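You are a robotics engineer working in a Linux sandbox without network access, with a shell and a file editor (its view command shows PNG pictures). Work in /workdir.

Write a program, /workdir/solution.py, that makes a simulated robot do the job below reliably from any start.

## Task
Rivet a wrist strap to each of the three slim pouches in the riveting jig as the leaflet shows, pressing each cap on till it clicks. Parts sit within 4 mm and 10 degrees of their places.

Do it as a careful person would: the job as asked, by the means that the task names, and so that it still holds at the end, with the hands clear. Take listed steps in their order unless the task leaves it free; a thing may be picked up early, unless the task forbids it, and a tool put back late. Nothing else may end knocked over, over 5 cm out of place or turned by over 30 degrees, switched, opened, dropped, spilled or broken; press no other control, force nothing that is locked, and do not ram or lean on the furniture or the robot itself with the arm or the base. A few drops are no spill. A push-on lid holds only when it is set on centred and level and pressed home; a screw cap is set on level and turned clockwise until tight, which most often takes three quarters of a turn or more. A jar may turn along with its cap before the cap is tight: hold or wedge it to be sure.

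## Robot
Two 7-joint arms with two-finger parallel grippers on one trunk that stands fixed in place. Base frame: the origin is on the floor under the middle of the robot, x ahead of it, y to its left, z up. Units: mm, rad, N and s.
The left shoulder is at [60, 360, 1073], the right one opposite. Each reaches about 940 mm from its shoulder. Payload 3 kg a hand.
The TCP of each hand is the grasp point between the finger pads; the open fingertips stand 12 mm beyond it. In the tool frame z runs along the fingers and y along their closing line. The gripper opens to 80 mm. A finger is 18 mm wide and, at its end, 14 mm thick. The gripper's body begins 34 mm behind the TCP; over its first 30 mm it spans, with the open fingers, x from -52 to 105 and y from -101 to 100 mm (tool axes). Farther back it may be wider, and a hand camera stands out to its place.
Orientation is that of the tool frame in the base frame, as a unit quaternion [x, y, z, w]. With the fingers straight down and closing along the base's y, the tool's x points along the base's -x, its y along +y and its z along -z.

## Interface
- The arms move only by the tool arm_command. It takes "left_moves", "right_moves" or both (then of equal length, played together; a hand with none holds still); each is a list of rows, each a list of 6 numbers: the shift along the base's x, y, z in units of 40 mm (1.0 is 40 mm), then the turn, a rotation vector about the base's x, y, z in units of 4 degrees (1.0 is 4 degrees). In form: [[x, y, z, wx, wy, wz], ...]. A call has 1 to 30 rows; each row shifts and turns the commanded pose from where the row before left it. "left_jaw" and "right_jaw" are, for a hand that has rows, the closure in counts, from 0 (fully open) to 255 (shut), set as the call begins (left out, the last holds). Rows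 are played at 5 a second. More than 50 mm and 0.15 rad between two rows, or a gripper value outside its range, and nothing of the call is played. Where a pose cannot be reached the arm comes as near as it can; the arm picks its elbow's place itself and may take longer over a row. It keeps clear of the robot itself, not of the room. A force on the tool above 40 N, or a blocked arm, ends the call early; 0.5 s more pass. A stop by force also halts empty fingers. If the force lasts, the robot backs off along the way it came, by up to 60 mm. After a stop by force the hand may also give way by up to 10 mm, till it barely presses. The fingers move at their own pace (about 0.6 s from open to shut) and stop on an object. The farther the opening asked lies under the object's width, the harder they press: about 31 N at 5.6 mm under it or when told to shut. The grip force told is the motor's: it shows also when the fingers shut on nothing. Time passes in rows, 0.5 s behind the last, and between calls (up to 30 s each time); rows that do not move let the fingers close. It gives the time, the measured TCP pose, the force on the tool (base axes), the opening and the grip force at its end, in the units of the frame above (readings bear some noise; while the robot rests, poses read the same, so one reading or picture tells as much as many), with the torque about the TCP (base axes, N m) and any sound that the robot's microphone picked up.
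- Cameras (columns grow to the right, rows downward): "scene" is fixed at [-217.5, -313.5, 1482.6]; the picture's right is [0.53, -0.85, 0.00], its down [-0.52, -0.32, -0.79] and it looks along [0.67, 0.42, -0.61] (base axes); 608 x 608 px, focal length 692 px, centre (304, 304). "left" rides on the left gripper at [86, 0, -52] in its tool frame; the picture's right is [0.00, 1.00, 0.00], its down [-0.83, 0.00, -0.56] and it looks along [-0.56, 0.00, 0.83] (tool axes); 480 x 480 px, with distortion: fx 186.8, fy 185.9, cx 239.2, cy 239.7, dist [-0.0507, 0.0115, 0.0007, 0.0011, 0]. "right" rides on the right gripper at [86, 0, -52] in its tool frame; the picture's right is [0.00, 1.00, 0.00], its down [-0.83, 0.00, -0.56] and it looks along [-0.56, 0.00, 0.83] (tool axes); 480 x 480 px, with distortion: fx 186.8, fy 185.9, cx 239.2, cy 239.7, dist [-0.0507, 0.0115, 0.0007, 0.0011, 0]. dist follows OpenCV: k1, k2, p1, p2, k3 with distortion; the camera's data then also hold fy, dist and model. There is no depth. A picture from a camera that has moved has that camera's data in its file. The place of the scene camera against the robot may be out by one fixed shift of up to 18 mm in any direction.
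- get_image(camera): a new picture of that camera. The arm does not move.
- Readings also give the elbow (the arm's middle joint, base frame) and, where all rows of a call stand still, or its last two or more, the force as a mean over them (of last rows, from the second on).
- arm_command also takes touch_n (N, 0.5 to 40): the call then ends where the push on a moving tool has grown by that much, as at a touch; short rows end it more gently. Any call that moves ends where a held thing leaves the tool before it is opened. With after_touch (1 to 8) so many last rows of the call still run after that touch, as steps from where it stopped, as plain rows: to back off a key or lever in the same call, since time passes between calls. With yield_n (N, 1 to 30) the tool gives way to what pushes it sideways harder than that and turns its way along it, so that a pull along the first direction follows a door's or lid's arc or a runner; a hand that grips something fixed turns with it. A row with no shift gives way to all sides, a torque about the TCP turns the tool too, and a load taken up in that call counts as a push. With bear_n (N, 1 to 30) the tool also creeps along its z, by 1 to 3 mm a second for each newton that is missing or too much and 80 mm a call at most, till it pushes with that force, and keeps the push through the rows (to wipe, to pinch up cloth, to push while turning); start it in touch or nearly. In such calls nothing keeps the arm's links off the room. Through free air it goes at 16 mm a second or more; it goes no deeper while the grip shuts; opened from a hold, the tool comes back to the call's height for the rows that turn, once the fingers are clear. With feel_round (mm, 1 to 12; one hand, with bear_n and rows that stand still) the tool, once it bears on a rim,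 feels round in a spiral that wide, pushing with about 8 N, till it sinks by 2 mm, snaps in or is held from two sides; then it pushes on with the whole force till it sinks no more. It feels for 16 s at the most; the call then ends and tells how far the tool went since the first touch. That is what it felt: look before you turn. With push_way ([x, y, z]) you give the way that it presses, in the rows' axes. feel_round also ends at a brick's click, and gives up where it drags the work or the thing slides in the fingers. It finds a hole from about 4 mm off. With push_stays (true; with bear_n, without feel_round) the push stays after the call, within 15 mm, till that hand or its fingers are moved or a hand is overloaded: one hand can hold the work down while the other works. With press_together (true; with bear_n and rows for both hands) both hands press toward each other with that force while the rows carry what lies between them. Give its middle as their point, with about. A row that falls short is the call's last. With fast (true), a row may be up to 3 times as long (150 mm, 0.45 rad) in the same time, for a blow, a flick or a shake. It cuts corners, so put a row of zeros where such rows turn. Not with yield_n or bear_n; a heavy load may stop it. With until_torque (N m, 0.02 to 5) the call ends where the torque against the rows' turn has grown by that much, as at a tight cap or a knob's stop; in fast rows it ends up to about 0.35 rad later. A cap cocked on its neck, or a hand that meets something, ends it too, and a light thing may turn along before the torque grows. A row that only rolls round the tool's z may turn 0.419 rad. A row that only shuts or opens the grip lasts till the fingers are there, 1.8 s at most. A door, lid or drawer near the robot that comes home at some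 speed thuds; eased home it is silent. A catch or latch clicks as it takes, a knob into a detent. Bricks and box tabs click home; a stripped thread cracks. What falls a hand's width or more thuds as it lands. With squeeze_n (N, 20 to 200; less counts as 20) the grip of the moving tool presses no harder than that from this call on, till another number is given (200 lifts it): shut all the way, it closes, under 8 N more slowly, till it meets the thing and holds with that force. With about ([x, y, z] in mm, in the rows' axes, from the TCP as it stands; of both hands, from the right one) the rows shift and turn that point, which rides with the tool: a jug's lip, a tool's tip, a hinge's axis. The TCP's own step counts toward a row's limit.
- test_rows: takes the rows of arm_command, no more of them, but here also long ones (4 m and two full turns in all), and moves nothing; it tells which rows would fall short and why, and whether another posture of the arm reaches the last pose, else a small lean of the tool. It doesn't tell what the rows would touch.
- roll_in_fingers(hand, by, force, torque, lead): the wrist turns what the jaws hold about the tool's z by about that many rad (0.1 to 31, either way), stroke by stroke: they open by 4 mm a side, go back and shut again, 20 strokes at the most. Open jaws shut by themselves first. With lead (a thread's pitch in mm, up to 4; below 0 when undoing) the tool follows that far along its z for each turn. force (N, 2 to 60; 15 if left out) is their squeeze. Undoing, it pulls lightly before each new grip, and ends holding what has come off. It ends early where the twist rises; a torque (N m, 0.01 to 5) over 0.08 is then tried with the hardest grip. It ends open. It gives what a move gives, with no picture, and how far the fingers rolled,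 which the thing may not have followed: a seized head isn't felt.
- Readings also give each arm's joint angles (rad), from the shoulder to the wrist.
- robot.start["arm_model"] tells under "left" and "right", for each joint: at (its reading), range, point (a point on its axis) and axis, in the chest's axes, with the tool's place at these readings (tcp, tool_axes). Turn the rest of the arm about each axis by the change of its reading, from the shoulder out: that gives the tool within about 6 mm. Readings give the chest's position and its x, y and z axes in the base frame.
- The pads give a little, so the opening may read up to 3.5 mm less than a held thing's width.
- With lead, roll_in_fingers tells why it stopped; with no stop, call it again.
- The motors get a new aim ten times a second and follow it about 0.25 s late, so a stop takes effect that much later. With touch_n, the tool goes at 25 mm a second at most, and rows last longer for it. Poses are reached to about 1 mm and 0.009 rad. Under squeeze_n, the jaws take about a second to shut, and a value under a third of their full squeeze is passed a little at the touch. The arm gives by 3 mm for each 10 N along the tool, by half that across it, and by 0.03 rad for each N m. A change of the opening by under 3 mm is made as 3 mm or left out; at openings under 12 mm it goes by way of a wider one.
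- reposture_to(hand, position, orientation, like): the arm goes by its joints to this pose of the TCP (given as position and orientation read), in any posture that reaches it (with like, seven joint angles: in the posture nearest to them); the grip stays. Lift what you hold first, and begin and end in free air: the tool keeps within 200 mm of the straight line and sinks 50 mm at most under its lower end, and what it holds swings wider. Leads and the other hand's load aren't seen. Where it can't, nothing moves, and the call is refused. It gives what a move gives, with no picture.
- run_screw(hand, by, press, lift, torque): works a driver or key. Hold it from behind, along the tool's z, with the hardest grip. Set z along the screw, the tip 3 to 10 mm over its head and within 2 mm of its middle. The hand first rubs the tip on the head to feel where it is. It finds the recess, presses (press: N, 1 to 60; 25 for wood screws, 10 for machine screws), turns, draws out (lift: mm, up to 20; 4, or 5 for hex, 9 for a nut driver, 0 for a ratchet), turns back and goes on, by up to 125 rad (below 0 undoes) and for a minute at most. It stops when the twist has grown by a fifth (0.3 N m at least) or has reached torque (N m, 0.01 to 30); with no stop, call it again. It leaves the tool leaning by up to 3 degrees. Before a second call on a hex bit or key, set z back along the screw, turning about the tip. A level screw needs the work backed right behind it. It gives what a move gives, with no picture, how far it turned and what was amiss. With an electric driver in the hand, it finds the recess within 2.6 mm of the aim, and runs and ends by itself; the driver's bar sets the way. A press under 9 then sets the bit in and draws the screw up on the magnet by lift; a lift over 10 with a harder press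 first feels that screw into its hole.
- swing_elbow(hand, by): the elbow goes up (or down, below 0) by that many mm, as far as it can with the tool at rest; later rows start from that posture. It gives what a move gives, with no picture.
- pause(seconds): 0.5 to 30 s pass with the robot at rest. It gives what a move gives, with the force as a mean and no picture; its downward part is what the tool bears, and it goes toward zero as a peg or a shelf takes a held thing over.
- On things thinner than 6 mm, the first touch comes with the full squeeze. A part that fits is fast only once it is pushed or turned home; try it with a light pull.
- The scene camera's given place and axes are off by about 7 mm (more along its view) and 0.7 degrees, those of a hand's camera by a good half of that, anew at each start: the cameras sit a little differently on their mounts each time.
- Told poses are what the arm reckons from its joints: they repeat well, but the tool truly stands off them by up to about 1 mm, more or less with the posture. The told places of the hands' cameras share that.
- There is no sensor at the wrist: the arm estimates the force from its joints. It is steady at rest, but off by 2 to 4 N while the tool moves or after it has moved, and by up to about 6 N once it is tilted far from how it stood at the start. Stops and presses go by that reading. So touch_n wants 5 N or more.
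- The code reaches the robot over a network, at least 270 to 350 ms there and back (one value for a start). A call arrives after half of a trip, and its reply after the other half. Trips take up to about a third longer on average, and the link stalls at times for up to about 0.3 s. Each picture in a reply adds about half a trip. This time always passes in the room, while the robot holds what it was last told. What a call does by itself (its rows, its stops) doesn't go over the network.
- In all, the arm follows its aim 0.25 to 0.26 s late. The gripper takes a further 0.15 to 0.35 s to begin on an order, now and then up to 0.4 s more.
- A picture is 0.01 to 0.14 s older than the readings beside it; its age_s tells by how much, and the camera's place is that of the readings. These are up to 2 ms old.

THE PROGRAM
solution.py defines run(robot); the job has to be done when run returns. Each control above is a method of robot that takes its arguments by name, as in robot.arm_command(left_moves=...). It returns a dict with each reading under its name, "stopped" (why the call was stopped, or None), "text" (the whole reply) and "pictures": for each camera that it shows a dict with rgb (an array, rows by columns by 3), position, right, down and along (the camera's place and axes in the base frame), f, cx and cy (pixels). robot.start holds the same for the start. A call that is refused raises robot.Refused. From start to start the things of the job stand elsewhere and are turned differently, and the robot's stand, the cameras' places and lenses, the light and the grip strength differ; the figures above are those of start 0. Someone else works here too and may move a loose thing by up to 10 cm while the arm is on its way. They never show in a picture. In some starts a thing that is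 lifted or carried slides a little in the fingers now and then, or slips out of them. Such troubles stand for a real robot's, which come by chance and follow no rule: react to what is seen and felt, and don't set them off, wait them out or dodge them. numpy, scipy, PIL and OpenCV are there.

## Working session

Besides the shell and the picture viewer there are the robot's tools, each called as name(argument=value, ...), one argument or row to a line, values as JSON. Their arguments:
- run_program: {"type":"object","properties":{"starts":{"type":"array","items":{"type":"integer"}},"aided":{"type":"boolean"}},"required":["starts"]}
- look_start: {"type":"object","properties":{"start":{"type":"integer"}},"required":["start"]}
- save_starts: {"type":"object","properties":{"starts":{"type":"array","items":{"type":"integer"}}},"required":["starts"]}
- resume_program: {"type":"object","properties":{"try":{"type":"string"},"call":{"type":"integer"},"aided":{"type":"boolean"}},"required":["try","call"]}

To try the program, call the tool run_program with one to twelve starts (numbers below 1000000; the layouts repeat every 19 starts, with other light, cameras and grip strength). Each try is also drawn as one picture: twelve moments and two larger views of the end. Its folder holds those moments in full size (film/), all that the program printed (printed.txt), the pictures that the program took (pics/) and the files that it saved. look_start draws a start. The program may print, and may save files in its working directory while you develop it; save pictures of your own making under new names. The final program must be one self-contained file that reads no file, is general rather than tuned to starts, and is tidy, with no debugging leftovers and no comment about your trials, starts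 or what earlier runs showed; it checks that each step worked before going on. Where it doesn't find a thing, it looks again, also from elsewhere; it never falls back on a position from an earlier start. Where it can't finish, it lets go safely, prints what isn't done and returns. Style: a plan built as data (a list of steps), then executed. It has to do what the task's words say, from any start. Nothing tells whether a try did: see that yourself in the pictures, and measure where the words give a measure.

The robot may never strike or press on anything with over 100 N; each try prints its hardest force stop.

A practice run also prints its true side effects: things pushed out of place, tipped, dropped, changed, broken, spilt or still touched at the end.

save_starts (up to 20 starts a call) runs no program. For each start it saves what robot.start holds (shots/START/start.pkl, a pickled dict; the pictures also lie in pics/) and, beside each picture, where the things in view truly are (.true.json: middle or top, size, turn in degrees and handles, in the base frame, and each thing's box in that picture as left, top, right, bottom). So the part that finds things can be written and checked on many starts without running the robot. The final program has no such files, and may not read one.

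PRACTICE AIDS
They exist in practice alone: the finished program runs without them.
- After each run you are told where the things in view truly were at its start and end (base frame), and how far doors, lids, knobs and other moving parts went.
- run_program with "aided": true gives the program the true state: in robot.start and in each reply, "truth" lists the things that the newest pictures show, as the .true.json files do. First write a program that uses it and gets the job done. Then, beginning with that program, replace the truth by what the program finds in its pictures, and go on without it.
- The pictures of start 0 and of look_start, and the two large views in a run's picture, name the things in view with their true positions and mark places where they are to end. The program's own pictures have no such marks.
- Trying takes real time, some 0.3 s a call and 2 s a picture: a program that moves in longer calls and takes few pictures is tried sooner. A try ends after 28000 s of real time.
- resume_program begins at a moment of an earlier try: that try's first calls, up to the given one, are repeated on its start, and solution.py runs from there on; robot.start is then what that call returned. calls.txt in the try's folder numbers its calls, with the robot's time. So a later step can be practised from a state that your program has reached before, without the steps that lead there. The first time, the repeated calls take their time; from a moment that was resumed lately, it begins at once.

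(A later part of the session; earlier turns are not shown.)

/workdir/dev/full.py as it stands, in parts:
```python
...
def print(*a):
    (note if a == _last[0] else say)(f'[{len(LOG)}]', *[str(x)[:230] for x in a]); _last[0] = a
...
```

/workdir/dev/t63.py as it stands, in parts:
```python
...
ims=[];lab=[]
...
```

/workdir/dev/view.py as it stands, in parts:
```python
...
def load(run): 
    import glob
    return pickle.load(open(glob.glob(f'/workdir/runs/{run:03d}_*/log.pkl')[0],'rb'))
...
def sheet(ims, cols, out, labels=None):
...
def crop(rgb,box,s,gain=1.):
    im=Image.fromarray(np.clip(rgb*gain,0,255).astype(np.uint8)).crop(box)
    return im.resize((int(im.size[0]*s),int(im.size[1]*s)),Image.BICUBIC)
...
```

View /workdir/tmp/a.png

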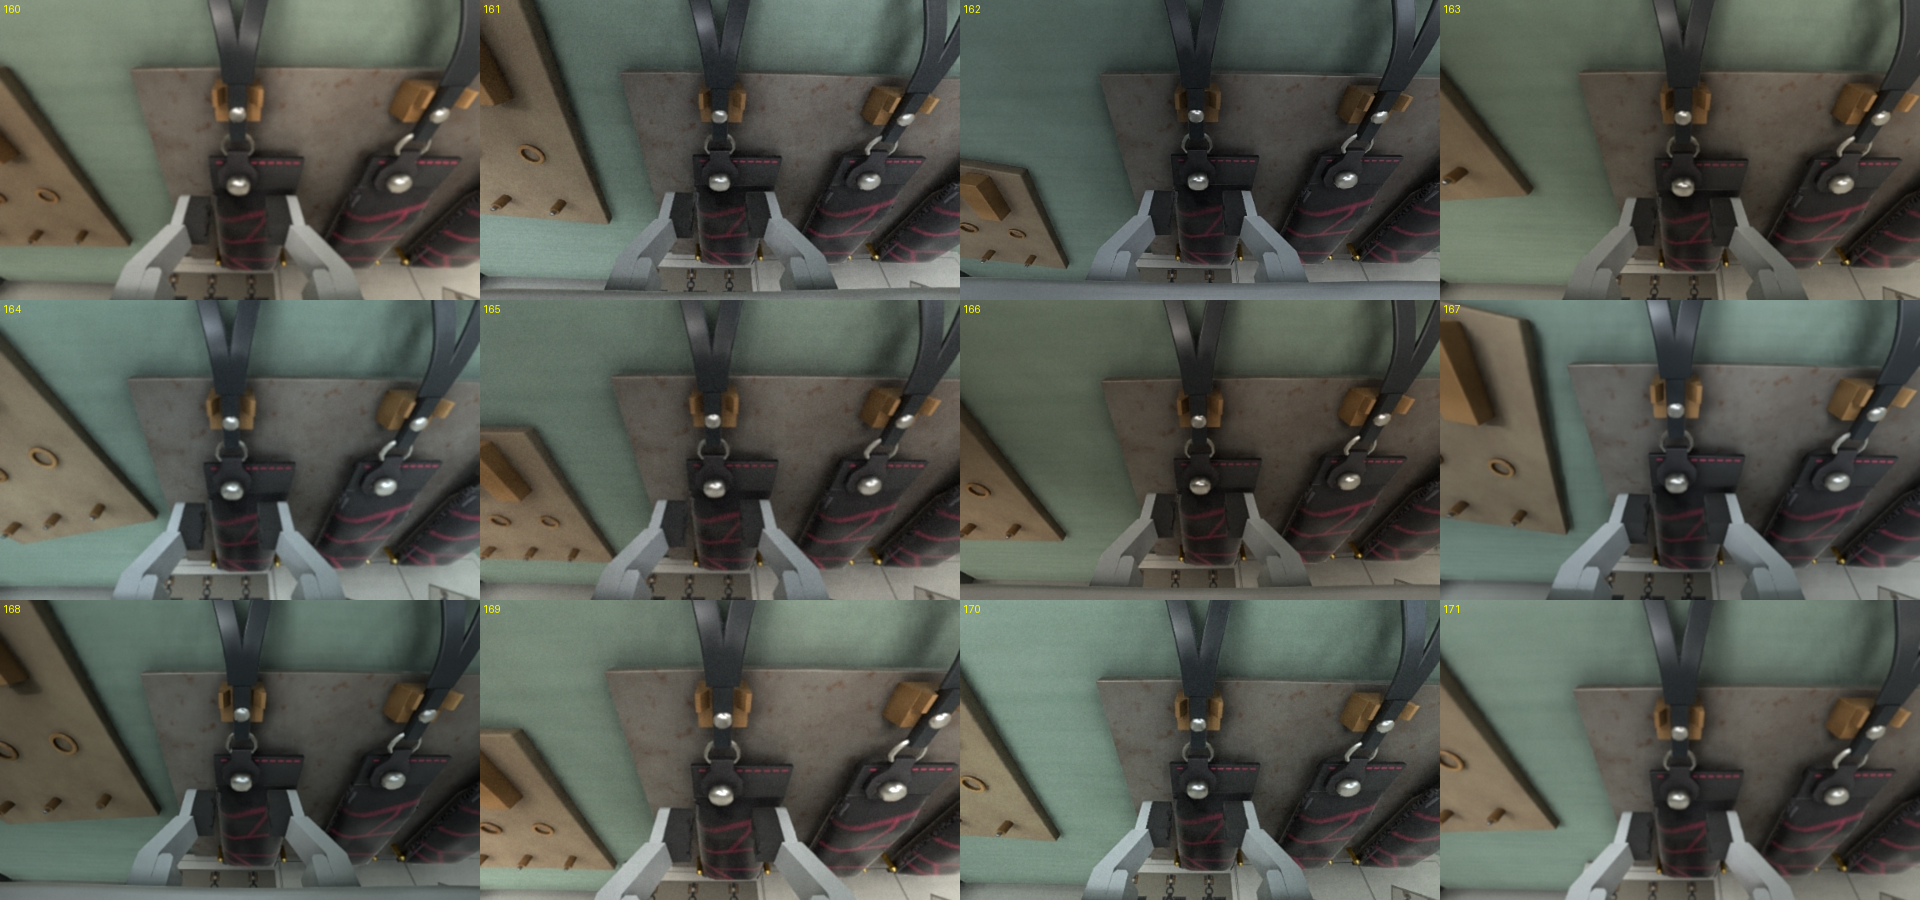

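View /workdir/runs/047_start163/film.png

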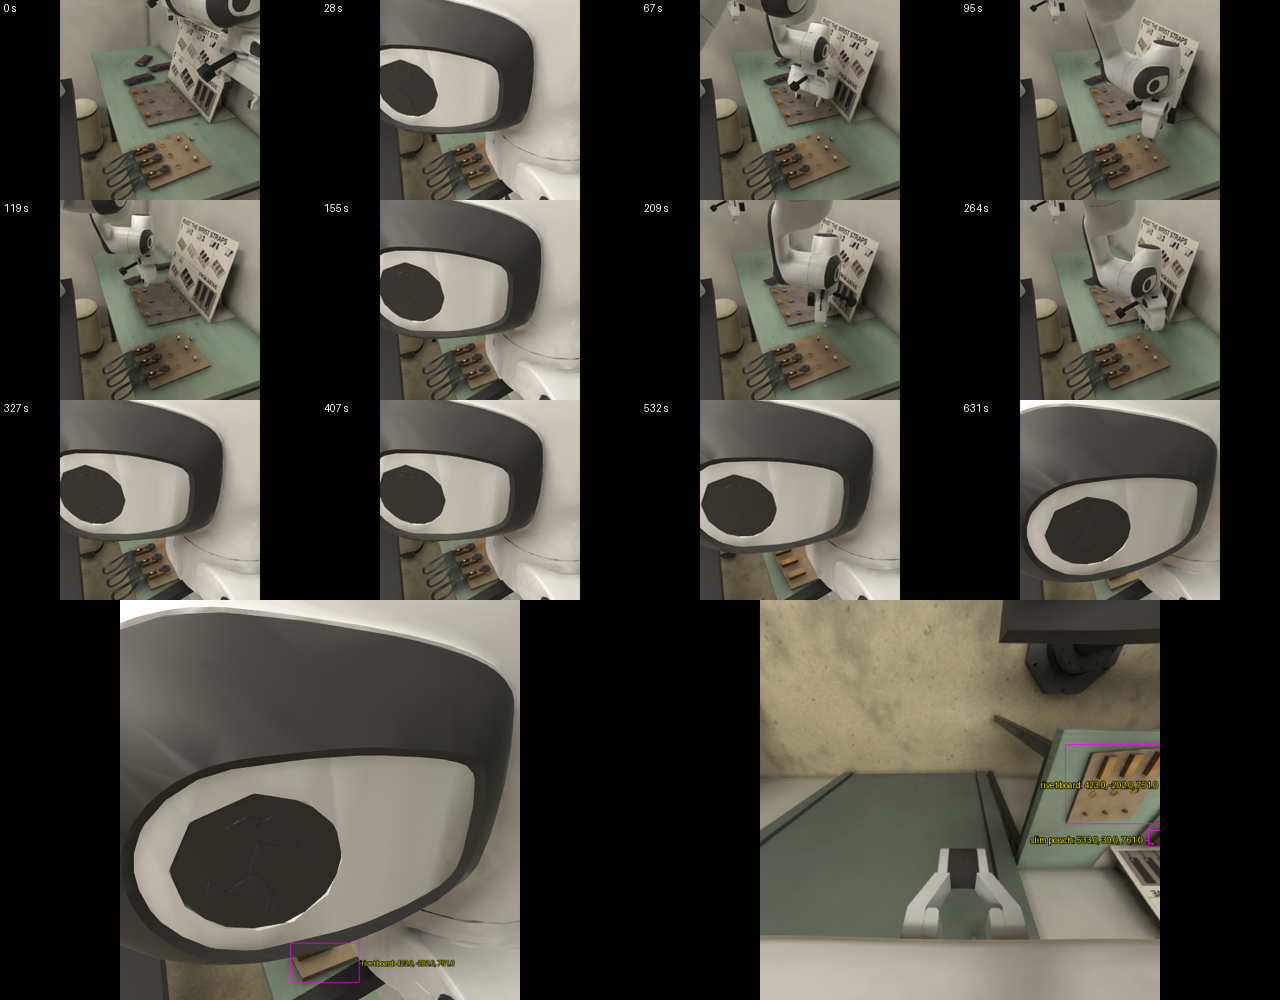

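```bash
cd /workdir/dev; tail -42 ../runs/047_start163/calls.txt | cut -c1-200; ls ../runs/047_start163/pics | tail -12
```

```text
287 555.4 s arm_command
288 555.8 s get_image
289 557.3 s arm_command
290 558.7 s arm_command
291 561.3 s arm_command
292 563.1 s arm_command
293 564.4 s arm_command
294 564.8 s get_image
295 569.7 s arm_command
296 573.7 s arm_command
297 575.9 s arm_command
298 579.0 s arm_command
299 580.3 s arm_command
300 581.5 s arm_command
301 582.8 s arm_command
302 584.0 s arm_command
303 585.2 s arm_command
304 586.8 s arm_command
305 590.1 s arm_command
306 593.8 s arm_command
307 594.1 s get_image
308 596.3 s arm_command
309 599.1 s arm_command
310 600.4 s arm_command
311 604.1 s arm_command
312 604.4 s get_image
313 605.9 s arm_command
314 607.3 s arm_command
315 609.8 s arm_command
316 611.5 s arm_command
317 612.7 s arm_command
318 613.0 s get_image
319 614.7 s arm_command
320 616.1 s arm_command
321 619.2 s arm_command
322 620.5 s arm_command
323 621.7 s arm_command
324 622.9 s arm_command
325 624.2 s arm_command
326 625.5 s arm_command
327 627.1 s arm_command
328 630.8 s arm_command
326_right.json
326_right.png
331_right.json
331_right.png
338_right.json
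338_right.png
352_right.json
352_right.png
357_right.json
357_right.png
363_right.json
363_right.png
```

```bash
cd /workdir/dev; cat > ends2.py <<'EOF'
import sys,glob
import numpy as np
from PIL import Image
from view import *
run=sys.argv[1]; ims=[];lab=[]
for d in sorted(glob.glob(f'/workdir/runs/{run}_start*')):
    p=sorted(glob.glob(d+'/pics/*_left.png')+glob.glob(d+'/pics/*_right.png'),key=lambda p:int(p.split('/')[-1].split('_')[0]))[-4]
    ims.append(np.array(Image.open(p).convert('RGB'))[130:400]); lab.append(d.split('start')[-1])
sheet(ims,4,'b.png',lab)
EOF
python ends2.py 047
```

```text
(no output)
```

View /workdir/tmp/b.png

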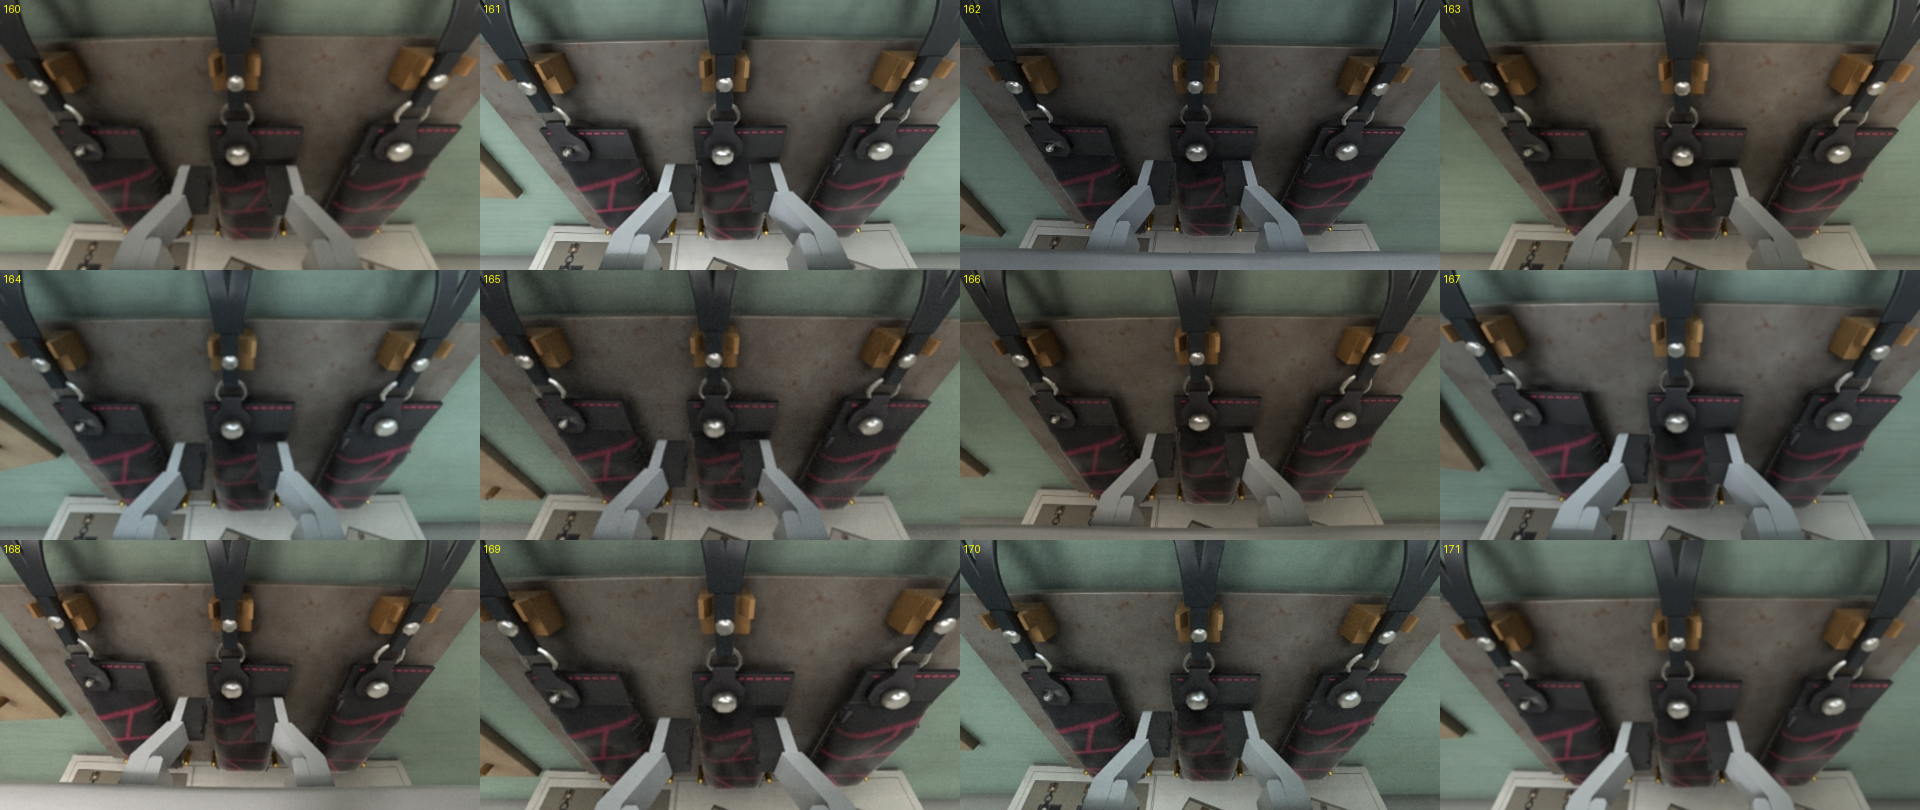

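run_program(
  starts=[172,173,174,175,176,177,178],
)

```text
start 172: the program ran to its end; ended at 499 s after 268 calls; force stops 0; side effects: none; picture: runs/048_start172/film.png
truly, at the start (base frame, mm): rivet post middle [650.0, -149.0, 747.0], turned -57.0 degrees; slim pouch middle [415.0, 442.0, 751.0], turned 172.0 degrees; short strap tab middle [406.0, -29.0, 763.0], turned -180.0 degrees; rivet post middle [315.0, 166.0, 747.0], turned 14.0 degrees; slim pouch middle [513.0, 532.0, 751.0], turned -179.0 degrees; short strap tab middle [406.0, -79.0, 763.0], turned -180.0 degrees; rivet post middle [488.0, -233.0, 747.0], turned 4.0 degrees; slim pouch middle [400.0, 721.0, 751.0], turned -176.0 degrees; short strap tab middle [406.0, -129.0, 763.0], turned -180.0 degrees; rivet cap middle [524.0, -29.0, 763.0], turned -90.0 degrees; rivet cap middle [524.0, -79.0, 763.0], turned -90.0 degrees; rivet cap middle [524.0, -129.0, 763.0], turned -90.0 degrees; strap leaflet middle [635.0, 215.0, 888.0], turned -90.0 degrees; riveting jig middle [465.0, 215.0, 754.0], turned -90.0 degrees; rivet board middle [462.0, -79.0, 751.0], turned -90.0 degrees; short wrist strap middle [316.0, -129.0, 751.0]
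truly, at the end (base frame, mm): rivet post middle [420.0, 120.0, 764.0], turned -104.0 degrees; slim pouch middle [483.0, 320.0, 761.0], turned 179.0 degrees; short strap tab middle [398.0, 310.0, 765.0], turned 180.0 degrees; slim pouch middle [482.0, 225.0, 761.0], turned 179.0 degrees; short strap tab middle [397.0, 215.0, 765.0], turned 180.0 degrees; slim pouch middle [482.0, 130.0, 761.0], turned 179.0 degrees; short strap tab middle [398.0, 119.0, 765.0], turned -180.0 degrees; rivet cap middle [420.0, 310.0, 770.0], turned -90.0 degrees; rivet cap middle [420.0, 215.0, 770.0], turned -90.0 degrees; rivet cap middle [420.0, 120.0, 770.0], turned -89.0 degrees; short wrist strap middle [308.0, 310.0, 752.0]; short wrist strap middle [308.0, 215.0, 752.0]; riveting jig middle [465.0, 215.0, 754.0], turned -90.0 degrees
All three straps are riveted.

start 173: the program ran to its end; ended at 664 s after 347 calls; force stops 0; side effects: none; picture: runs/048_start173/film.png
truly, at the start (base frame, mm): rivet post middle [442.0, -161.0, 744.0], turned -148.0 degrees; slim pouch middle [590.0, 348.0, 751.0], turned -163.0 degrees; short strap tab middle [353.0, -239.0, 763.0], turned -165.0 degrees; rivet post middle [594.0, -279.0, 747.0], turned 172.0 degrees; slim pouch middle [369.0, 343.0, 751.0], turned -6.0 degrees; short strap tab middle [366.0, -287.0, 763.0], turned -165.0 degrees; rivet post middle [326.0, -212.0, 756.0], turned -74.0 degrees; slim pouch middle [431.0, 510.0, 751.0], turned 172.0 degrees; short strap tab middle [380.0, -336.0, 763.0], turned -165.0 degrees; rivet cap middle [467.0, -208.0, 763.0], turned -75.0 degrees; rivet cap middle [480.0, -256.0, 763.0], turned -75.0 degrees; rivet cap middle [494.0, -304.0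, 763.0], turned -75.0 degrees; strap leaflet middle [635.0, 65.0, 888.0], turned -90.0 degrees; riveting jig middle [465.0, 65.0, 754.0], turned -90.0 degrees; rivet board middle [421.0, -272.0, 751.0], turned -75.0 degrees; short wrist strap middle [293.0, -359.0, 751.0]
truly, at the end (base frame, mm): slim pouch middle [483.0, -18.0, 761.0], turned -180.0 degrees; short strap tab middle [398.0, 160.0, 765.0], turned 180.0 degrees; rivet post middle [420.0, 65.0, 764.0], turned 168.0 degrees; slim pouch middle [483.0, 170.0, 761.0], turned 180.0 degrees; short strap tab middle [398.0, 65.0, 765.0], turned -179.0 degrees; rivet post middle [420.0, 160.0, 764.0], turned -12.0 degrees; slim pouch middle [483.0, 75.0, 761.0], turned 179.0 degrees; short strap tab middle [398.0, -30.0, 765.0], turned -179.0 degrees; rivet cap middle [420.0, 160.0, 770.0], turned -74.0 degrees; rivet cap middle [420.0, 65.0, 770.0], turned -73.0 degrees; rivet cap middle [420.0, -30.0, 770.0], turned -74.0 degrees; rivet board middle [421.0, -272.0, 751.0], turned -75.0 degrees
All three straps are riveted.

start 174: the program ran to its end; ended at 501 s after 269 calls; force stops 0; side effects: none; picture: runs/048_start174/film.png
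truly, at the start (base frame, mm): rivet post middle [623.0, -243.0, 747.0], turned 28.0 degrees; slim pouch middle [389.0, 336.0, 751.0], turned 169.0 degrees; short strap tab middle [434.0, -140.0, 763.0], turned -180.0 degrees; rivet post middle [277.0, -197.0, 747.0], turned -164.0 degrees; slim pouch middle [536.0, 443.0, 751.0], turned 165.0 degrees; short strap tab middle [434.0, -190.0, 763.0], turned -180.0 degrees; rivet post middle [482.0, -65.0, 747.0], turned -164.0 degrees; slim pouch middle [449.0, 597.0, 751.0], turned -164.0 degrees; short strap tab middle [434.0, -240.0, 763.0], turned -180.0 degrees; rivet cap middle [552.0, -140.0, 763.0], turned -90.0 degrees; rivet cap middle [552.0, -190.0, 763.0], turned -90.0 degrees; rivet cap middle [552.0, -240.0, 763.0], turned -90.0 degrees; strap leaflet middle [634.0, 115.0, 888.0], turned -90.0 degrees; short wrist strap middle [344.0, -240.0, 751.0]; riveting jig middle [465.0, 115.0, 754.0], turned -90.0 degrees; short wrist strap middle [344.0, -190.0, 751.0]
truly, at the end (base frame, mm): rivet post middle [420.0, 20.0, 764.0], turned 24.0 degrees; slim pouch middle [483.0, 220.0, 761.0], turned 179.0 degrees; rivet post middle [420.0, 115.0, 764.0], turned -166.0 degrees; slim pouch middle [483.0, 125.0, 761.0], turned 179.0 degrees; slim pouch middle [483.0, 30.0, 761.0], turned 179.0 degrees; short strap tab middle [398.0, 20.0, 765.0], turned -180.0 degrees; rivet cap middle [420.0, 210.0, 770.0], turned -90.0 degrees; rivet cap middle [420.0, 115.0, 770.0], turned -90.0 degrees; rivet cap middle [420.0, 20.0, 770.0], turned -89.0 degrees; short wrist strap middle [308.0, 210.0, 752.0]
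All three straps are riveted.

start 175: the program ran to its end; ended at 551 s after 299 calls; force stops 0; side effects: none; picture: runs/048_start175/film.png
truly, at the start (base frame, mm): rivet post middle [381.0, -365.0, 747.0], turned 15.0 degrees; slim pouch middle [427.0, 288.0, 751.0], turned 172.0 degrees; short strap tab middle [375.0, -200.0, 763.0], turned -175.0 degrees; rivet post middle [443.0, -122.0, 747.0], turned -104.0 degrees; slim pouch middle [589.0, 402.0, 751.0], turned 171.0 degrees; short strap tab middle [379.0, -250.0, 763.0], turned -175.0 degrees; rivet post middle [543.0, -179.0, 744.0], turned 109.0 degrees; slim pouch middle [354.0, 504.0, 751.0], turned 176.0 degrees; short strap tab middle [384.0, -300.0, 763.0], turned -175.0 degrees; rivet cap middle [493.0, -189.0, 763.0], turned -85.0 degrees; rivet cap middle [497.0, -239.0, 763.0], turned -85.0 degrees; rivet cap middle [502.0, -289.0, 763.0], turned -85.0 degrees; strap leaflet middle [635.0, 65.0, 888.0], turned -90.0 degrees; riveting jig middle [465.0, 65.0, 754.0], turned -90.0 degrees; short wrist strap middle [295.0, -308.0, 751.0]; short wrist strap middle [290.0, -258.0, 751.0]
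truly, at the end (base frame, mm): rivet post middle [420.0, 65.0, 764.0], turned 14.0 degrees; slim pouch middle [483.0, 171.0, 761.0], turned 180.0 degrees; slim pouch middle [483.0, 76.0, 761.0], turned 179.0 degrees; rivet post middle [420.0, -30.0, 764.0], turned 46.0 degrees; slim pouch middle [483.0, -19.0, 761.0], turned 179.0 degrees; short strap tab middle [398.0, -30.0, 765.0], turned -179.0 degrees; rivet cap middle [420.0, 160.0, 770.0], turned -85.0 degrees; rivet cap middle [420.0, -30.0, 770.0], turned -84.0 degrees; rivet board middle [435.0, -245.0, 751.0], turned -85.0 degrees
All three straps are riveted.

start 176: the program ran to its end; ended at 1546 s after 887 calls; force stops 1, the hardest at 49 N; side effects: none; picture: runs/048_start176/film.png
truly, at the start (base frame, mm): rivet post middle [565.0, -326.0, 747.0], turned -68.0 degrees; slim pouch middle [482.0, 323.0, 751.0], turned 180.0 degrees; short strap tab middle [415.0, -150.0, 763.0], turned 177.0 degrees; rivet post middle [519.0, -103.0, 744.0], turned -49.0 degrees; slim pouch middle [593.0, 452.0, 751.0], turned -174.0 degrees; short strap tab middle [413.0, -200.0, 763.0], turned 177.0 degrees; rivet post middle [306.0, -24.0, 747.0], turned -64.0 degrees; slim pouch middle [559.0, 586.0, 751.0], turned -74.0 degrees; short strap tab middle [410.0, -250.0, 763.0], turned 177.0 degrees; rivet cap middle [533.0, -156.0, 763.0], turned -93.0 degrees; rivet cap middle [531.0, -206.0, 763.0], turned -93.0 degrees; rivet cap middle [529.0, -256.0, 763.0], turned -93.0 degrees; strap leaflet middle [635.0, 115.0, 888.0], turned -90.0 degrees; riveting jig middle [465.0, 115.0, 754.0], turned -90.0 degrees; rivet board middle [469.0, -203.0, 751.0], turned -93.0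 degrees; short wrist strap middle [321.0, -246.0, 751.0]
truly, at the end (base frame, mm): slim pouch middle [483.0, 221.0, 761.0], turned 179.0 degrees; short strap tab middle [397.0, 210.0, 765.0], turned -179.0 degrees; rivet post middle [443.0, 21.0, 757.0], turned -166.0 degrees; slim pouch middle [483.0, 125.0, 761.0], turned 179.0 degrees; short strap tab middle [398.0, 115.0, 765.0], turned -179.0 degrees; slim pouch middle [505.0, 32.0, 761.0], turned -180.0 degrees; short strap tab middle [412.0, -75.0, 745.0], turned -178.0 degrees; rivet cap middle [420.0, 210.0, 770.0], turned -108.0 degrees; rivet cap middle [421.0, 19.0, 763.0], turned 111.0 degrees; rivet cap middle [420.0, 115.0, 770.0], turned -93.0 degrees
set a post into the middle anvil: the post slipped out of the fingers
set a post into the right anvil: the post slipped out of the fingers
lay a strap tab over the left post: the tab slipped out of the fingers
set a cap on the middle post: the cap slipped out of the fingers
press the right cap till it clicks: the cap did not click
press the right cap till it clicks: the cap did not click
set a cap on the right post: the cap does not lie in its place
set a cap on the right post: the cap does not lie in its place
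set a cap on the right post: the cap does not sit in the fingers as it should
set a cap on the right post: the cap does not lie in its place
set a cap on the right post: no cap can be got at
set a cap on the right post: no cap can be got at
Not done: set a cap on the right post; press the right cap till it clicks

start 177: the program ran to its end; ended at 756 s after 386 calls; force stops 0; side effects: none; picture: runs/048_start177/film.png
truly, at the start (base frame, mm): rivet post middle [709.0, -77.0, 747.0], turned 76.0 degrees; slim pouch middle [453.0, 379.0, 751.0], turned -167.0 degrees; short strap tab middle [484.0, -90.0, 763.0], turned -180.0 degrees; rivet post middle [506.0, -267.0, 747.0], turned 166.0 degrees; slim pouch middle [447.0, 494.0, 751.0], turned -170.0 degrees; short strap tab middle [484.0, -140.0, 763.0], turned -180.0 degrees; rivet post middle [550.0, -261.0, 747.0], turned 176.0 degrees; slim pouch middle [435.0, 617.0, 751.0], turned -27.0 degrees; short strap tab middle [484.0, -190.0, 763.0], turned -180.0 degrees; rivet cap middle [602.0, -90.0, 763.0], turned -90.0 degrees; rivet cap middle [602.0, -140.0, 763.0], turned -90.0 degrees; rivet cap middle [602.0, -190.0, 763.0], turned -90.0 degrees; short wrist strap middle [394.0, -90.0, 751.0]; riveting jig middle [515.0, 165.0, 754.0], turned -90.0 degrees; short wrist strap middle [394.0, -190.0, 751.0]; strap leaflet middle [684.0, 165.0, 888.0], turned -90.0 degrees
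truly, at the end (base frame, mm): slim pouch middle [533.0, 270.0, 761.0], turned 180.0 degrees; short strap tab middle [448.0, 260.0, 765.0], turned 180.0 degrees; rivet post middle [470.0, 165.0, 764.0], turned 165.0 degrees; slim pouch middle [533.0, 175.0, 761.0], turned 179.0 degrees; short strap tab middle [448.0, 165.0, 765.0], turned 180.0 degrees; slim pouch middle [533.0, 81.0, 761.0], turned 179.0 degrees; short strap tab middle [448.0, 70.0, 765.0], turned -179.0 degrees; rivet cap middle [470.0, 260.0, 770.0], turned -90.0 degrees; rivet cap middle [470.0, 165.0, 770.0], turned -90.0 degrees; rivet cap middle [470.0, 70.0, 770.0], turned -54.0 degrees; short wrist strap middle [359.0, 260.0, 752.0]
All three straps are riveted.

start 178: the program ran to its end; ended at 688 s after 370 calls; force stops 0; side effects: none; picture: runs/048_start178/film.png
truly, at the start (base frame, mm): rivet post middle [592.0, -141.0, 747.0], turned 173.0 degrees; slim pouch middle [504.0, 277.0, 751.0], turned -175.0 degrees; short strap tab middle [491.0, -219.0, 763.0], turned 178.0 degrees; rivet post middle [533.0, -121.0, 747.0], turned 120.0 degrees; slim pouch middle [427.0, 499.0, 751.0], turned 111.0 degrees; short strap tab middle [489.0, -269.0, 763.0], turned 178.0 degrees; rivet post middle [572.0, -245.0, 756.0], turned -145.0 degrees; slim pouch middle [640.0, 518.0, 751.0], turned 151.0 degrees; short strap tab middle [487.0, -319.0, 763.0], turned 178.0 degrees; rivet cap middle [609.0, -223.0, 763.0], turned -92.0 degrees; rivet cap middle [607.0, -273.0, 763.0], turned -92.0 degrees; rivet cap middle [606.0, -323.0, 763.0], turned -92.0 degrees; short wrist strap middle [398.0, -316.0, 751.0]; short wrist strap middle [400.0, -266.0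, 751.0]; strap leaflet middle [685.0, 65.0, 888.0], turned -90.0 degrees; rivet board middle [545.0, -271.0, 751.0], turned -92.0 degrees
truly, at the end (base frame, mm): rivet post middle [470.0, 65.0, 764.0], turned 165.0 degrees; slim pouch middle [533.0, 170.0, 761.0], turned 180.0 degrees; short strap tab middle [448.0, 160.0, 765.0], turned -180.0 degrees; rivet post middle [470.0, -30.0, 764.0], turned -131.0 degrees; slim pouch middle [533.0, -20.0, 761.0], turned 179.0 degrees; short strap tab middle [448.0, 65.0, 765.0], turned -179.0 degrees; slim pouch middle [533.0, 75.0, 761.0], turned 179.0 degrees; short strap tab middle [448.0, -29.0, 765.0], turned 179.0 degrees; rivet cap middle [470.0, 160.0, 770.0], turned -91.0 degrees; rivet cap middle [470.0, 65.0, 770.0], turned -94.0 degrees; rivet cap middle [470.0, -30.0, 770.0], turned -91.0 degrees; rivet board middle [545.0, -271.0, 751.0], turned -92.0 degrees
set a post into the left anvil: the post slipped out of the fingers
set a post into the right anvil: the post slipped out of the fingers
set a post into the right anvil: the post slipped out of the fingers
All three straps are riveted.
```

```bash
cd /workdir; cmp solution.py tmp/final_v46.py && echo same; cat runs/048_start176/printed.txt; ls runs/048_start176/pics/*.png | wc -l; grep -c . runs/048_start176/calls.txt; grep -v "arm_command$\|get_image$" runs/048_start176/calls.txt | head; cat dev/view.py; cat dev/rec.py; cat dev/full.py; cat runs/048_start176/pics/$(ls runs/048_start176/pics | grep json | sed -n 40p)
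```

```text
same
set a post into the middle anvil: the post slipped out of the fingers
set a post into the right anvil: the post slipped out of the fingers
lay a strap tab over the left post: the tab slipped out of the fingers
set a cap on the middle post: the cap slipped out of the fingers
press the right cap till it clicks: the cap did not click
press the right cap till it clicks: the cap did not click
set a cap on the right post: the cap does not lie in its place
set a cap on the right post: the cap does not lie in its place
set a cap on the right post: the cap does not sit in the fingers as it should
set a cap on the right post: the cap does not lie in its place
set a cap on the right post: no cap can be got at
set a cap on the right post: no cap can be got at
Not done: set a cap on the right post; press the right cap till it clicks
259
887
383 702.3 s reposture_to
605 1047.6 s reposture_to
677 1173.8 s reposture_to
804 1398.6 s reposture_to
import pickle, sys, numpy as np
from PIL import Image, ImageDraw
def load(run): 
    import glob
    return pickle.load(open(glob.glob(f'/workdir/runs/{run:03d}_*/log.pkl')[0],'rb'))
def pic(L,i):
    return list(L[i]['pictures'].values())[0]
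def sheet(ims, cols, out, labels=None):
    ims=[Image.fromarray(i) if isinstance(i,np.ndarray) else i for i in ims]
    w=max(i.size[0] for i in ims); h=max(i.size[1] for i in ims)
    W=Image.new('RGB',(w*cols,h*((len(ims)+cols-1)//cols)))
    d=ImageDraw.Draw(W)
    for k,i in enumerate(ims):
        W.paste(i,((k%cols)*w,(k//cols)*h))
        if labels: d.text(((k%cols)*w+3,(k//cols)*h+3),str(labels[k]),fill=(255,255,0))
    W.save('/workdir/tmp/'+out)
def crop(rgb,box,s,gain=1.):
    im=Image.fromarray(np.clip(rgb*gain,0,255).astype(np.uint8)).crop(box)
    return im.resize((int(im.size[0]*s),int(im.size[1]*s)),Image.BICUBIC)
def grid(rgb,box,s,gain=1.,step=5,marks=None,lines=None):
    im=crop(rgb,box,s,gain); d=ImageDraw.Draw(im)
    f=lambda u,v:((u+.5-box[0])*s,(v+.5-box[1])*s)
    if step:
        for u in range((box[0]//step+1)*step,box[2],step):
            x=f(u,0)[0]; d.line([(x,0),(x,6)],fill=(255,255,0))
            if u%(2*step)==0: d.text((x-8,8),str(u),fill=(255,255,0))
        for v in range((box[1]//step+1)*step,box[3],step):
            y=f(0,v)[1]; d.line([(0,y),(6,y)],fill=(255,255,0))
            if v%(2*step)==0: d.text((8,y-5),str(v),fill=(255,255,0))
    for m in (marks if marks is not None else []):
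        x,y=f(*m[:2]); d.ellipse([x-1,y-1,x+1,y+1],fill=(255,0,0) if len(m)<3 else m[2])
    for l in (lines or []):
        d.line([f(*p) for p in l],fill=(0,255,0))
    return im


# ======== development only
import pickle, time, traceback
np.set_printoptions(precision=2, suppress=True, linewidth=220)
LOG, FITS, ROOMS = [], [], []
import builtins
NOTES = open('notes.txt', 'w')
def say(*a): builtins.print(*a); builtins.print(*a, file=NOTES, flush=True)
def note(*a): builtins.print(*a, file=NOTES, flush=True)
class Abort(Exception): pass
LIMIT = 950
class Recorder:
    def __init__(self, robot):
        self._r = robot; self.start = robot.start; self.Refused = robot.Refused
        self.truth = robot.start.get('truth'); LOG.append(('start', {}, dict(robot.start))); self.verbose = True
    def __getattr__(self, name):
        def call(**kw):
            if len(LOG) > LIMIT: raise Abort('too many calls')
            rep = getattr(self._r, name)(**kw)
            LOG.append((name, kw, dict(rep)))
            if rep.get('truth'): self.truth = rep['truth']
            if name == 'get_image':
                for p in rep['pictures'].values(): p['index'] = len(LOG) - 1
            elif name != 'test_rows' and (self.verbose or rep.get('stopped')):
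                h = kw.get('hand') or ('right' if 'right_moves' in kw else 'left')
                extra = {k: v for k, v in rep.items() if not k.startswith(('left', 'right', 'chest')) and k not in ('time_s', 'text', 'pictures', 'stopped', 'truth')}
                opts = {k: v for k, v in kw.items() if 'moves' not in k}
                note(f'  #{len(LOG)-1} t={rep["time_s"]} {h[0]}', rep[h + '_position'], 'F', rep[h + '_force'], 'w', rep[h + '_gripper_width'], opts or '', (rep['stopped'] or '')[:150], {k[:25]: str(v)[:200] for k, v in extra.items() if not k.startswith('stop')} or '')
            return rep
        return call
    def things(self, word):
        return [t for t in self.truth if word in t['name'] and 'size' in t]
_View_init = View.__init__
def _init(self, picture, mount, opening):
    _View_init(self, picture, mount, opening); self.index = picture.get('index', 0)
View.__init__ = _init
_locate = locate
def locate(views, shape, guess, spread, *a, **k):
    f = _locate(views, shape, guess, spread, *a, **k)
    FITS.append(dict(views=[(v.index, v.mount, v.opening) for v in views], shape=shape.__name__, outline=shape(apply(inverse(f.frame), views[0].camera[:3, 3])), tools=[v.tool for v in views], guess=guess, spread=spread, a=a, k=k, frame=f.frame, support=f.support))
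    note(f'  fit{len(FITS)-1} {shape.__name__} pics {[v.index for v in views]} at', f.frame[:3, 3], f'yaw {yaw_of(f.frame):.1f} lean {lean_of(f.frame):.1f} moved', f.frame[:3, 3] - guess[:3, 3], f'support {f.support:.2f}')
    return f
def dev_run(robot, body):
    rec = Recorder(robot)
    try:
        body(rec)
    except Abort as a:
        say('ABORT', a)
    except Exception:
        say(traceback.format_exc())
    finally:
        pickle.dump(dict(log=LOG, fits=FITS, rooms=ROOMS), open('log.pkl', 'wb'))
JOB = []
def snapshot(job): return dict(call=len(LOG), jig=job.room.jig, board=job.room.board, parts=[(p.kind, p.frame, p.state) for p in job.room.parts], hands=[(h.pose, h.mount, h.offset, h.bias) for h in job.hands])
_run = run
_attempt = attempt
def attempt(job, robot, step):
    note('==', step.title, f'(call {len(LOG)})')
    JOB[:] = [job]
    if job.room: ROOMS.append(snapshot(job))
    return _attempt(job, robot, step)
_last = [None]
def print(*a):
    (note if a == _last[0] else say)(f'[{len(LOG)}]', *[str(x)[:230] for x in a]); _last[0] = a
def body(r):
    t0 = time.time()
    try:
        _run(r)
    finally:
        say('calls', len(LOG), 'pictures', sum(e[0] == 'get_image' for e in LOG), 'sim', LOG[-1][2].get('time_s'), 'real', round(time.time() - t0))
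def run(robot): dev_run(robot, body)
{"position": [413.3, -79.6, 844.7], "right": [-0.0034, 1.0, 0.0022], "down": [0.8268, 0.0015, 0.5625], "along": [0.5625, 0.0038, -0.8268], "f": 186.8, "cx": 239.2, "cy": 239.7, "fy": 185.9, "dist": [-0.0507, 0.0115, 0.0007, 0.0011, 0], "model": "radial", "age_s": 0.017}
```

```bash
cd /workdir/dev; cat > stn.py <<'EOF'
import sys,glob,json,re
import numpy as np
from PIL import Image
from view import *
d=glob.glob('/workdir/runs/'+sys.argv[1])[0]; P=np.array(sys.argv[2].split(','),float); lo,hi=int(sys.argv[3]),int(sys.argv[4]); far=float(sys.argv[5]) if len(sys.argv)>5 else 150
calls=[l.split() for l in open(d+'/calls.txt') if 'get_image' in l]
ps=sorted(glob.glob(d+'/pics/*_left.png')+glob.glob(d+'/pics/*_right.png'),key=lambda p:int(p.split('/')[-1].split('_')[0]))
ps=ps[len(ps)-len(calls):]
ims=[];lab=[]
for p,c in zip(ps,calls):
    if not lo<=int(c[0])<=hi: continue
    j=json.load(open(p[:-3]+'json')); q=np.array([j['right'],j['down'],j['along']])@(P-j['position'])
    if q[2]<20 or np.linalg.norm(q)>far: continue
    x,y=q[:2]/q[2]; r=x*x+y*y; g=1+r*(j['dist'][0]+r*j['dist'][1]); u,v=x*g*j['f']+j['cx'],y*g*j['f']+j['cy']
    if not(10<u<470 and 10<v<420): continue
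    R=int(45*j['f']/q[2]); ims.append(crop(np.array(Image.open(p).convert('RGB')),(int(u-R),int(v-R),int(u+R),int(v+R)),230/(2*R),1.4)); lab.append(f'{c[0]} {p.split("_")[-1][0]} {c[1]}')
print(len(ims)); sheet(ims[:32],8,'a.png',lab[:32])
EOF
python stn.py 048_start176 420,20,762 0 700 125
```

```text
44
```

View /workdir/tmp/a.png

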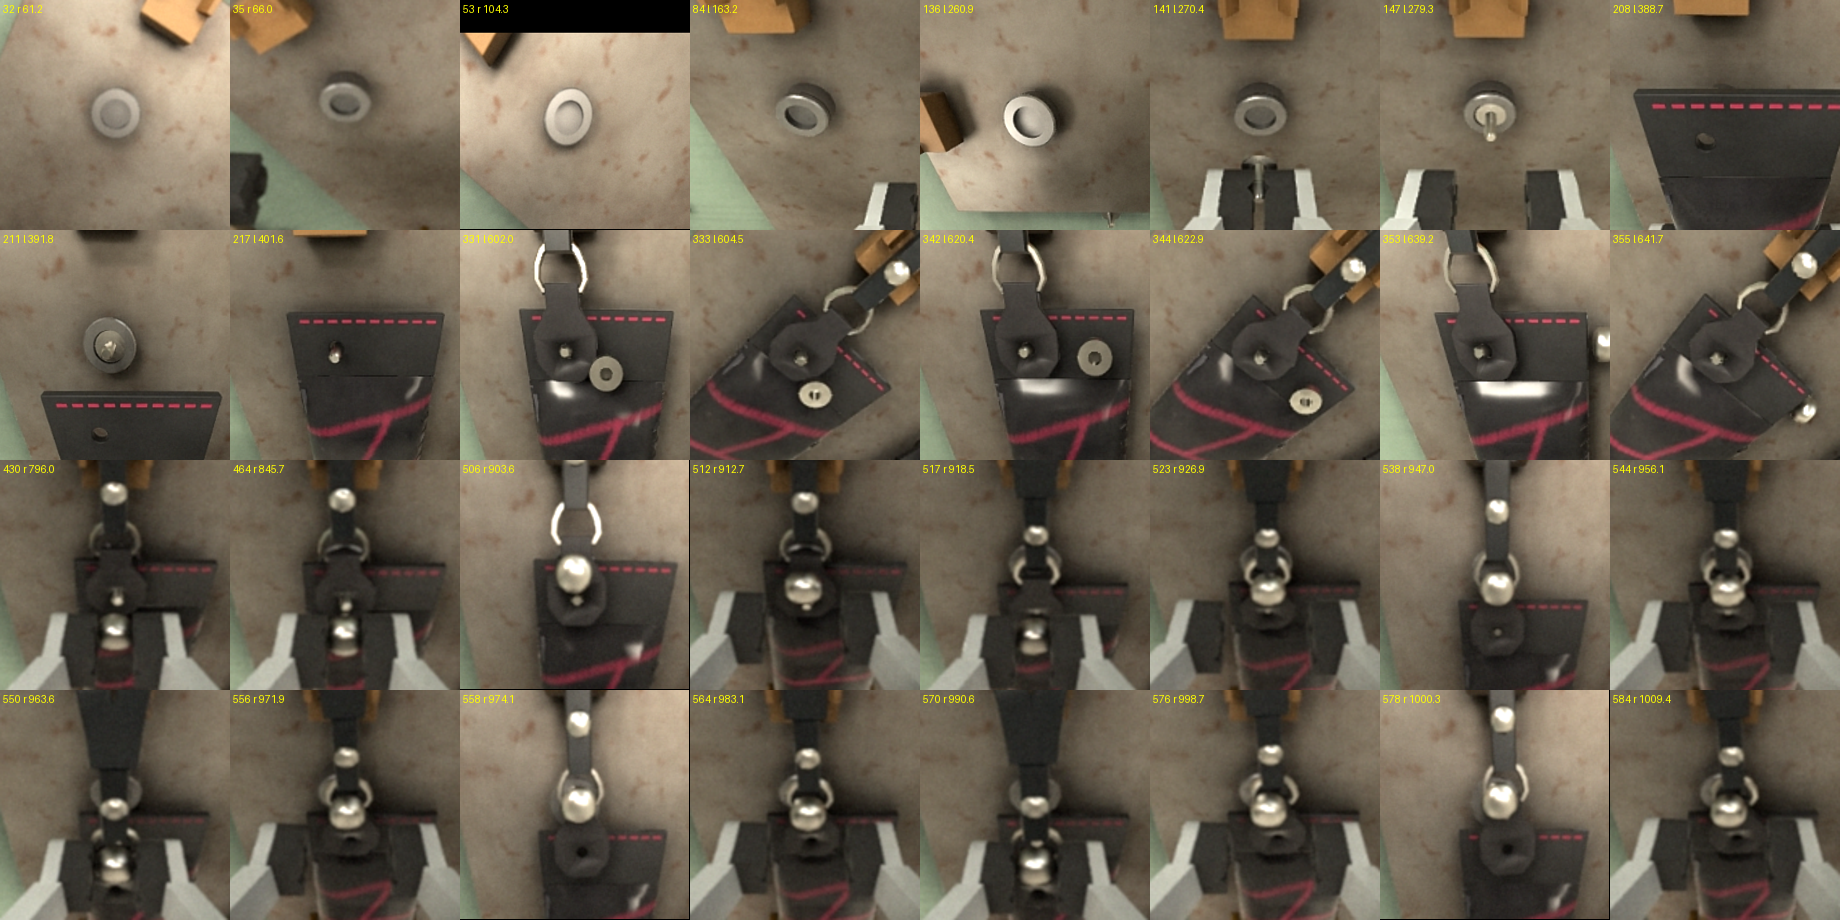

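```bash
cd /workdir/dev; cat > stn2.py <<'EOF'
import sys,glob,json,re
import numpy as np
from PIL import Image
from view import *
d=glob.glob('/workdir/runs/'+sys.argv[1])[0]; P=np.array(sys.argv[2].split(','),float); want=[int(a) for a in sys.argv[3].split(',')]
calls=[l.split() for l in open(d+'/calls.txt') if 'get_image' in l]
ps=sorted(glob.glob(d+'/pics/*_left.png')+glob.glob(d+'/pics/*_right.png'),key=lambda p:int(p.split('/')[-1].split('_')[0]))
ps=ps[len(ps)-len(calls):]
ims=[];lab=[]
for p,c in zip(ps,calls):
    if int(c[0]) not in want: continue
    j=json.load(open(p[:-3]+'json')); q=np.array([j['right'],j['down'],j['along']])@(P-j['position'])
    x,y=q[:2]/q[2]; r=x*x+y*y; g=1+r*(j['dist'][0]+r*j['dist'][1]); u,v=x*g*j['f']+j['cx'],y*g*j['f']+j['cy']
    R=int(50*j['f']/q[2]); ims.append(crop(np.array(Image.open(p).convert('RGB')),(int(u-R),int(v-R),int(u+R),int(v+R)),440/(2*R),1.7)); lab.append(f'{c[0]} {p.split("_")[-1][0]} {c[1]} {j["position"]}')
sheet(ims,4,'a.png',lab)
EOF
awk '$1>=322 && $1<=520 {printf "%s:%s%s ", $1,$2,($4=="get_image"?"P":"")}' ../runs/048_start176/calls.txt; python stn2.py 048_start176 420,20,762 217,342,353,355,430,464,506,512
```

```text
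322:592.5 323:592.8P 324:594.3 325:594.6P 326:596.9 327:597.2P 328:598.8 329:599.1P 330:601.7 331:602.0P 332:604.2 333:604.5P 334:607.8 335:608.1P 336:611.4 337:612.8 338:615.0 339:617.0 340:618.4 341:620.1 342:620.4P 343:622.6 344:622.9P 345:626.2 346:626.5P 347:629.5 348:630.9 349:634.0 350:636.1 351:637.6 352:638.8 353:639.2P 354:641.4 355:641.7P 356:645.0 357:645.3P 358:648.6 359:648.9P 360:651.4 361:652.8 362:654.1 363:658.3 364:659.3 365:664.0 366:665.9 367:667.4 368:669.0 369:674.0 370:674.3P 371:676.5 372:676.7P 373:680.2 374:680.5P 375:683.7 376:686.1 377:688.9 378:689.2P 379:691.5 380:693.5 381:694.6 382:699.7 383:702.3 384:709.3 385:711.2 386:711.5P 387:712.9 388:714.3 389:716.0 390:717.0 391:718.0 392:720.5 393:722.3 394:723.5 395:723.8P 396:727.9 397:731.9 398:734.1 399:736.8 400:737.9 401:739.1 402:740.3 403:741.5 404:742.7 405:744.3 406:747.7 407:749.9 408:753.2 409:753.5P 410:756.2 411:758.2 412:759.4 413:765.2 414:767.0 415:768.8 416:770.4 417:776.6 418:776.9P 419:779.0 420:779.3P 421:782.7 422:783.0P 423:785.6 424:785.9P 425:788.7 426:790.1 427:792.1 428:793.5 429:795.7 430:796.0P 431:797.3 432:798.7 433:800.3 434:801.3 435:802.3 436:804.6 437:805.9 438:806.9 439:809.2 440:810.3 441:811.3 442:813.4 443:814.6 444:815.8 445:818.5 446:819.7 447:820.8 448:822.9 449:823.9 450:825.1 451:827.6 452:828.8 453:830.0 454:832.4 455:833.6 456:834.8 457:837.1 458:838.3 459:839.5 460:842.0 461:843.2 462:844.4 463:845.4 464:845.7P 465:847.0 466:848.4 467:850.4 468:851.4 469:852.4 470:854.6 471:855.6 472:856.5 473:858.8 474:859.8 475:860.8 476:863.0 477:864.0 478:865.0 479:867.3 480:868.3 481:869.5 482:871.7 483:872.7 484:873.9 485:876.1 486:877.1 487:878.3 488:880.6 489:882.4 490:883.6 491:883.9P 492:885.5 493:886.9 494:889.8 495:890.9 496:892.1 497:893.3 498:894.5 499:895.7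 500:896.9 501:898.0 502:899.2 503:900.4 504:902.0 505:903.2 506:903.6P 507:905.8 508:906.1P 509:909.4 510:909.7P 511:912.4 512:912.7P 513:914.2 514:916.2 515:917.3 516:918.2 517:918.5P 518:919.9 519:921.3 520:923.8 
```

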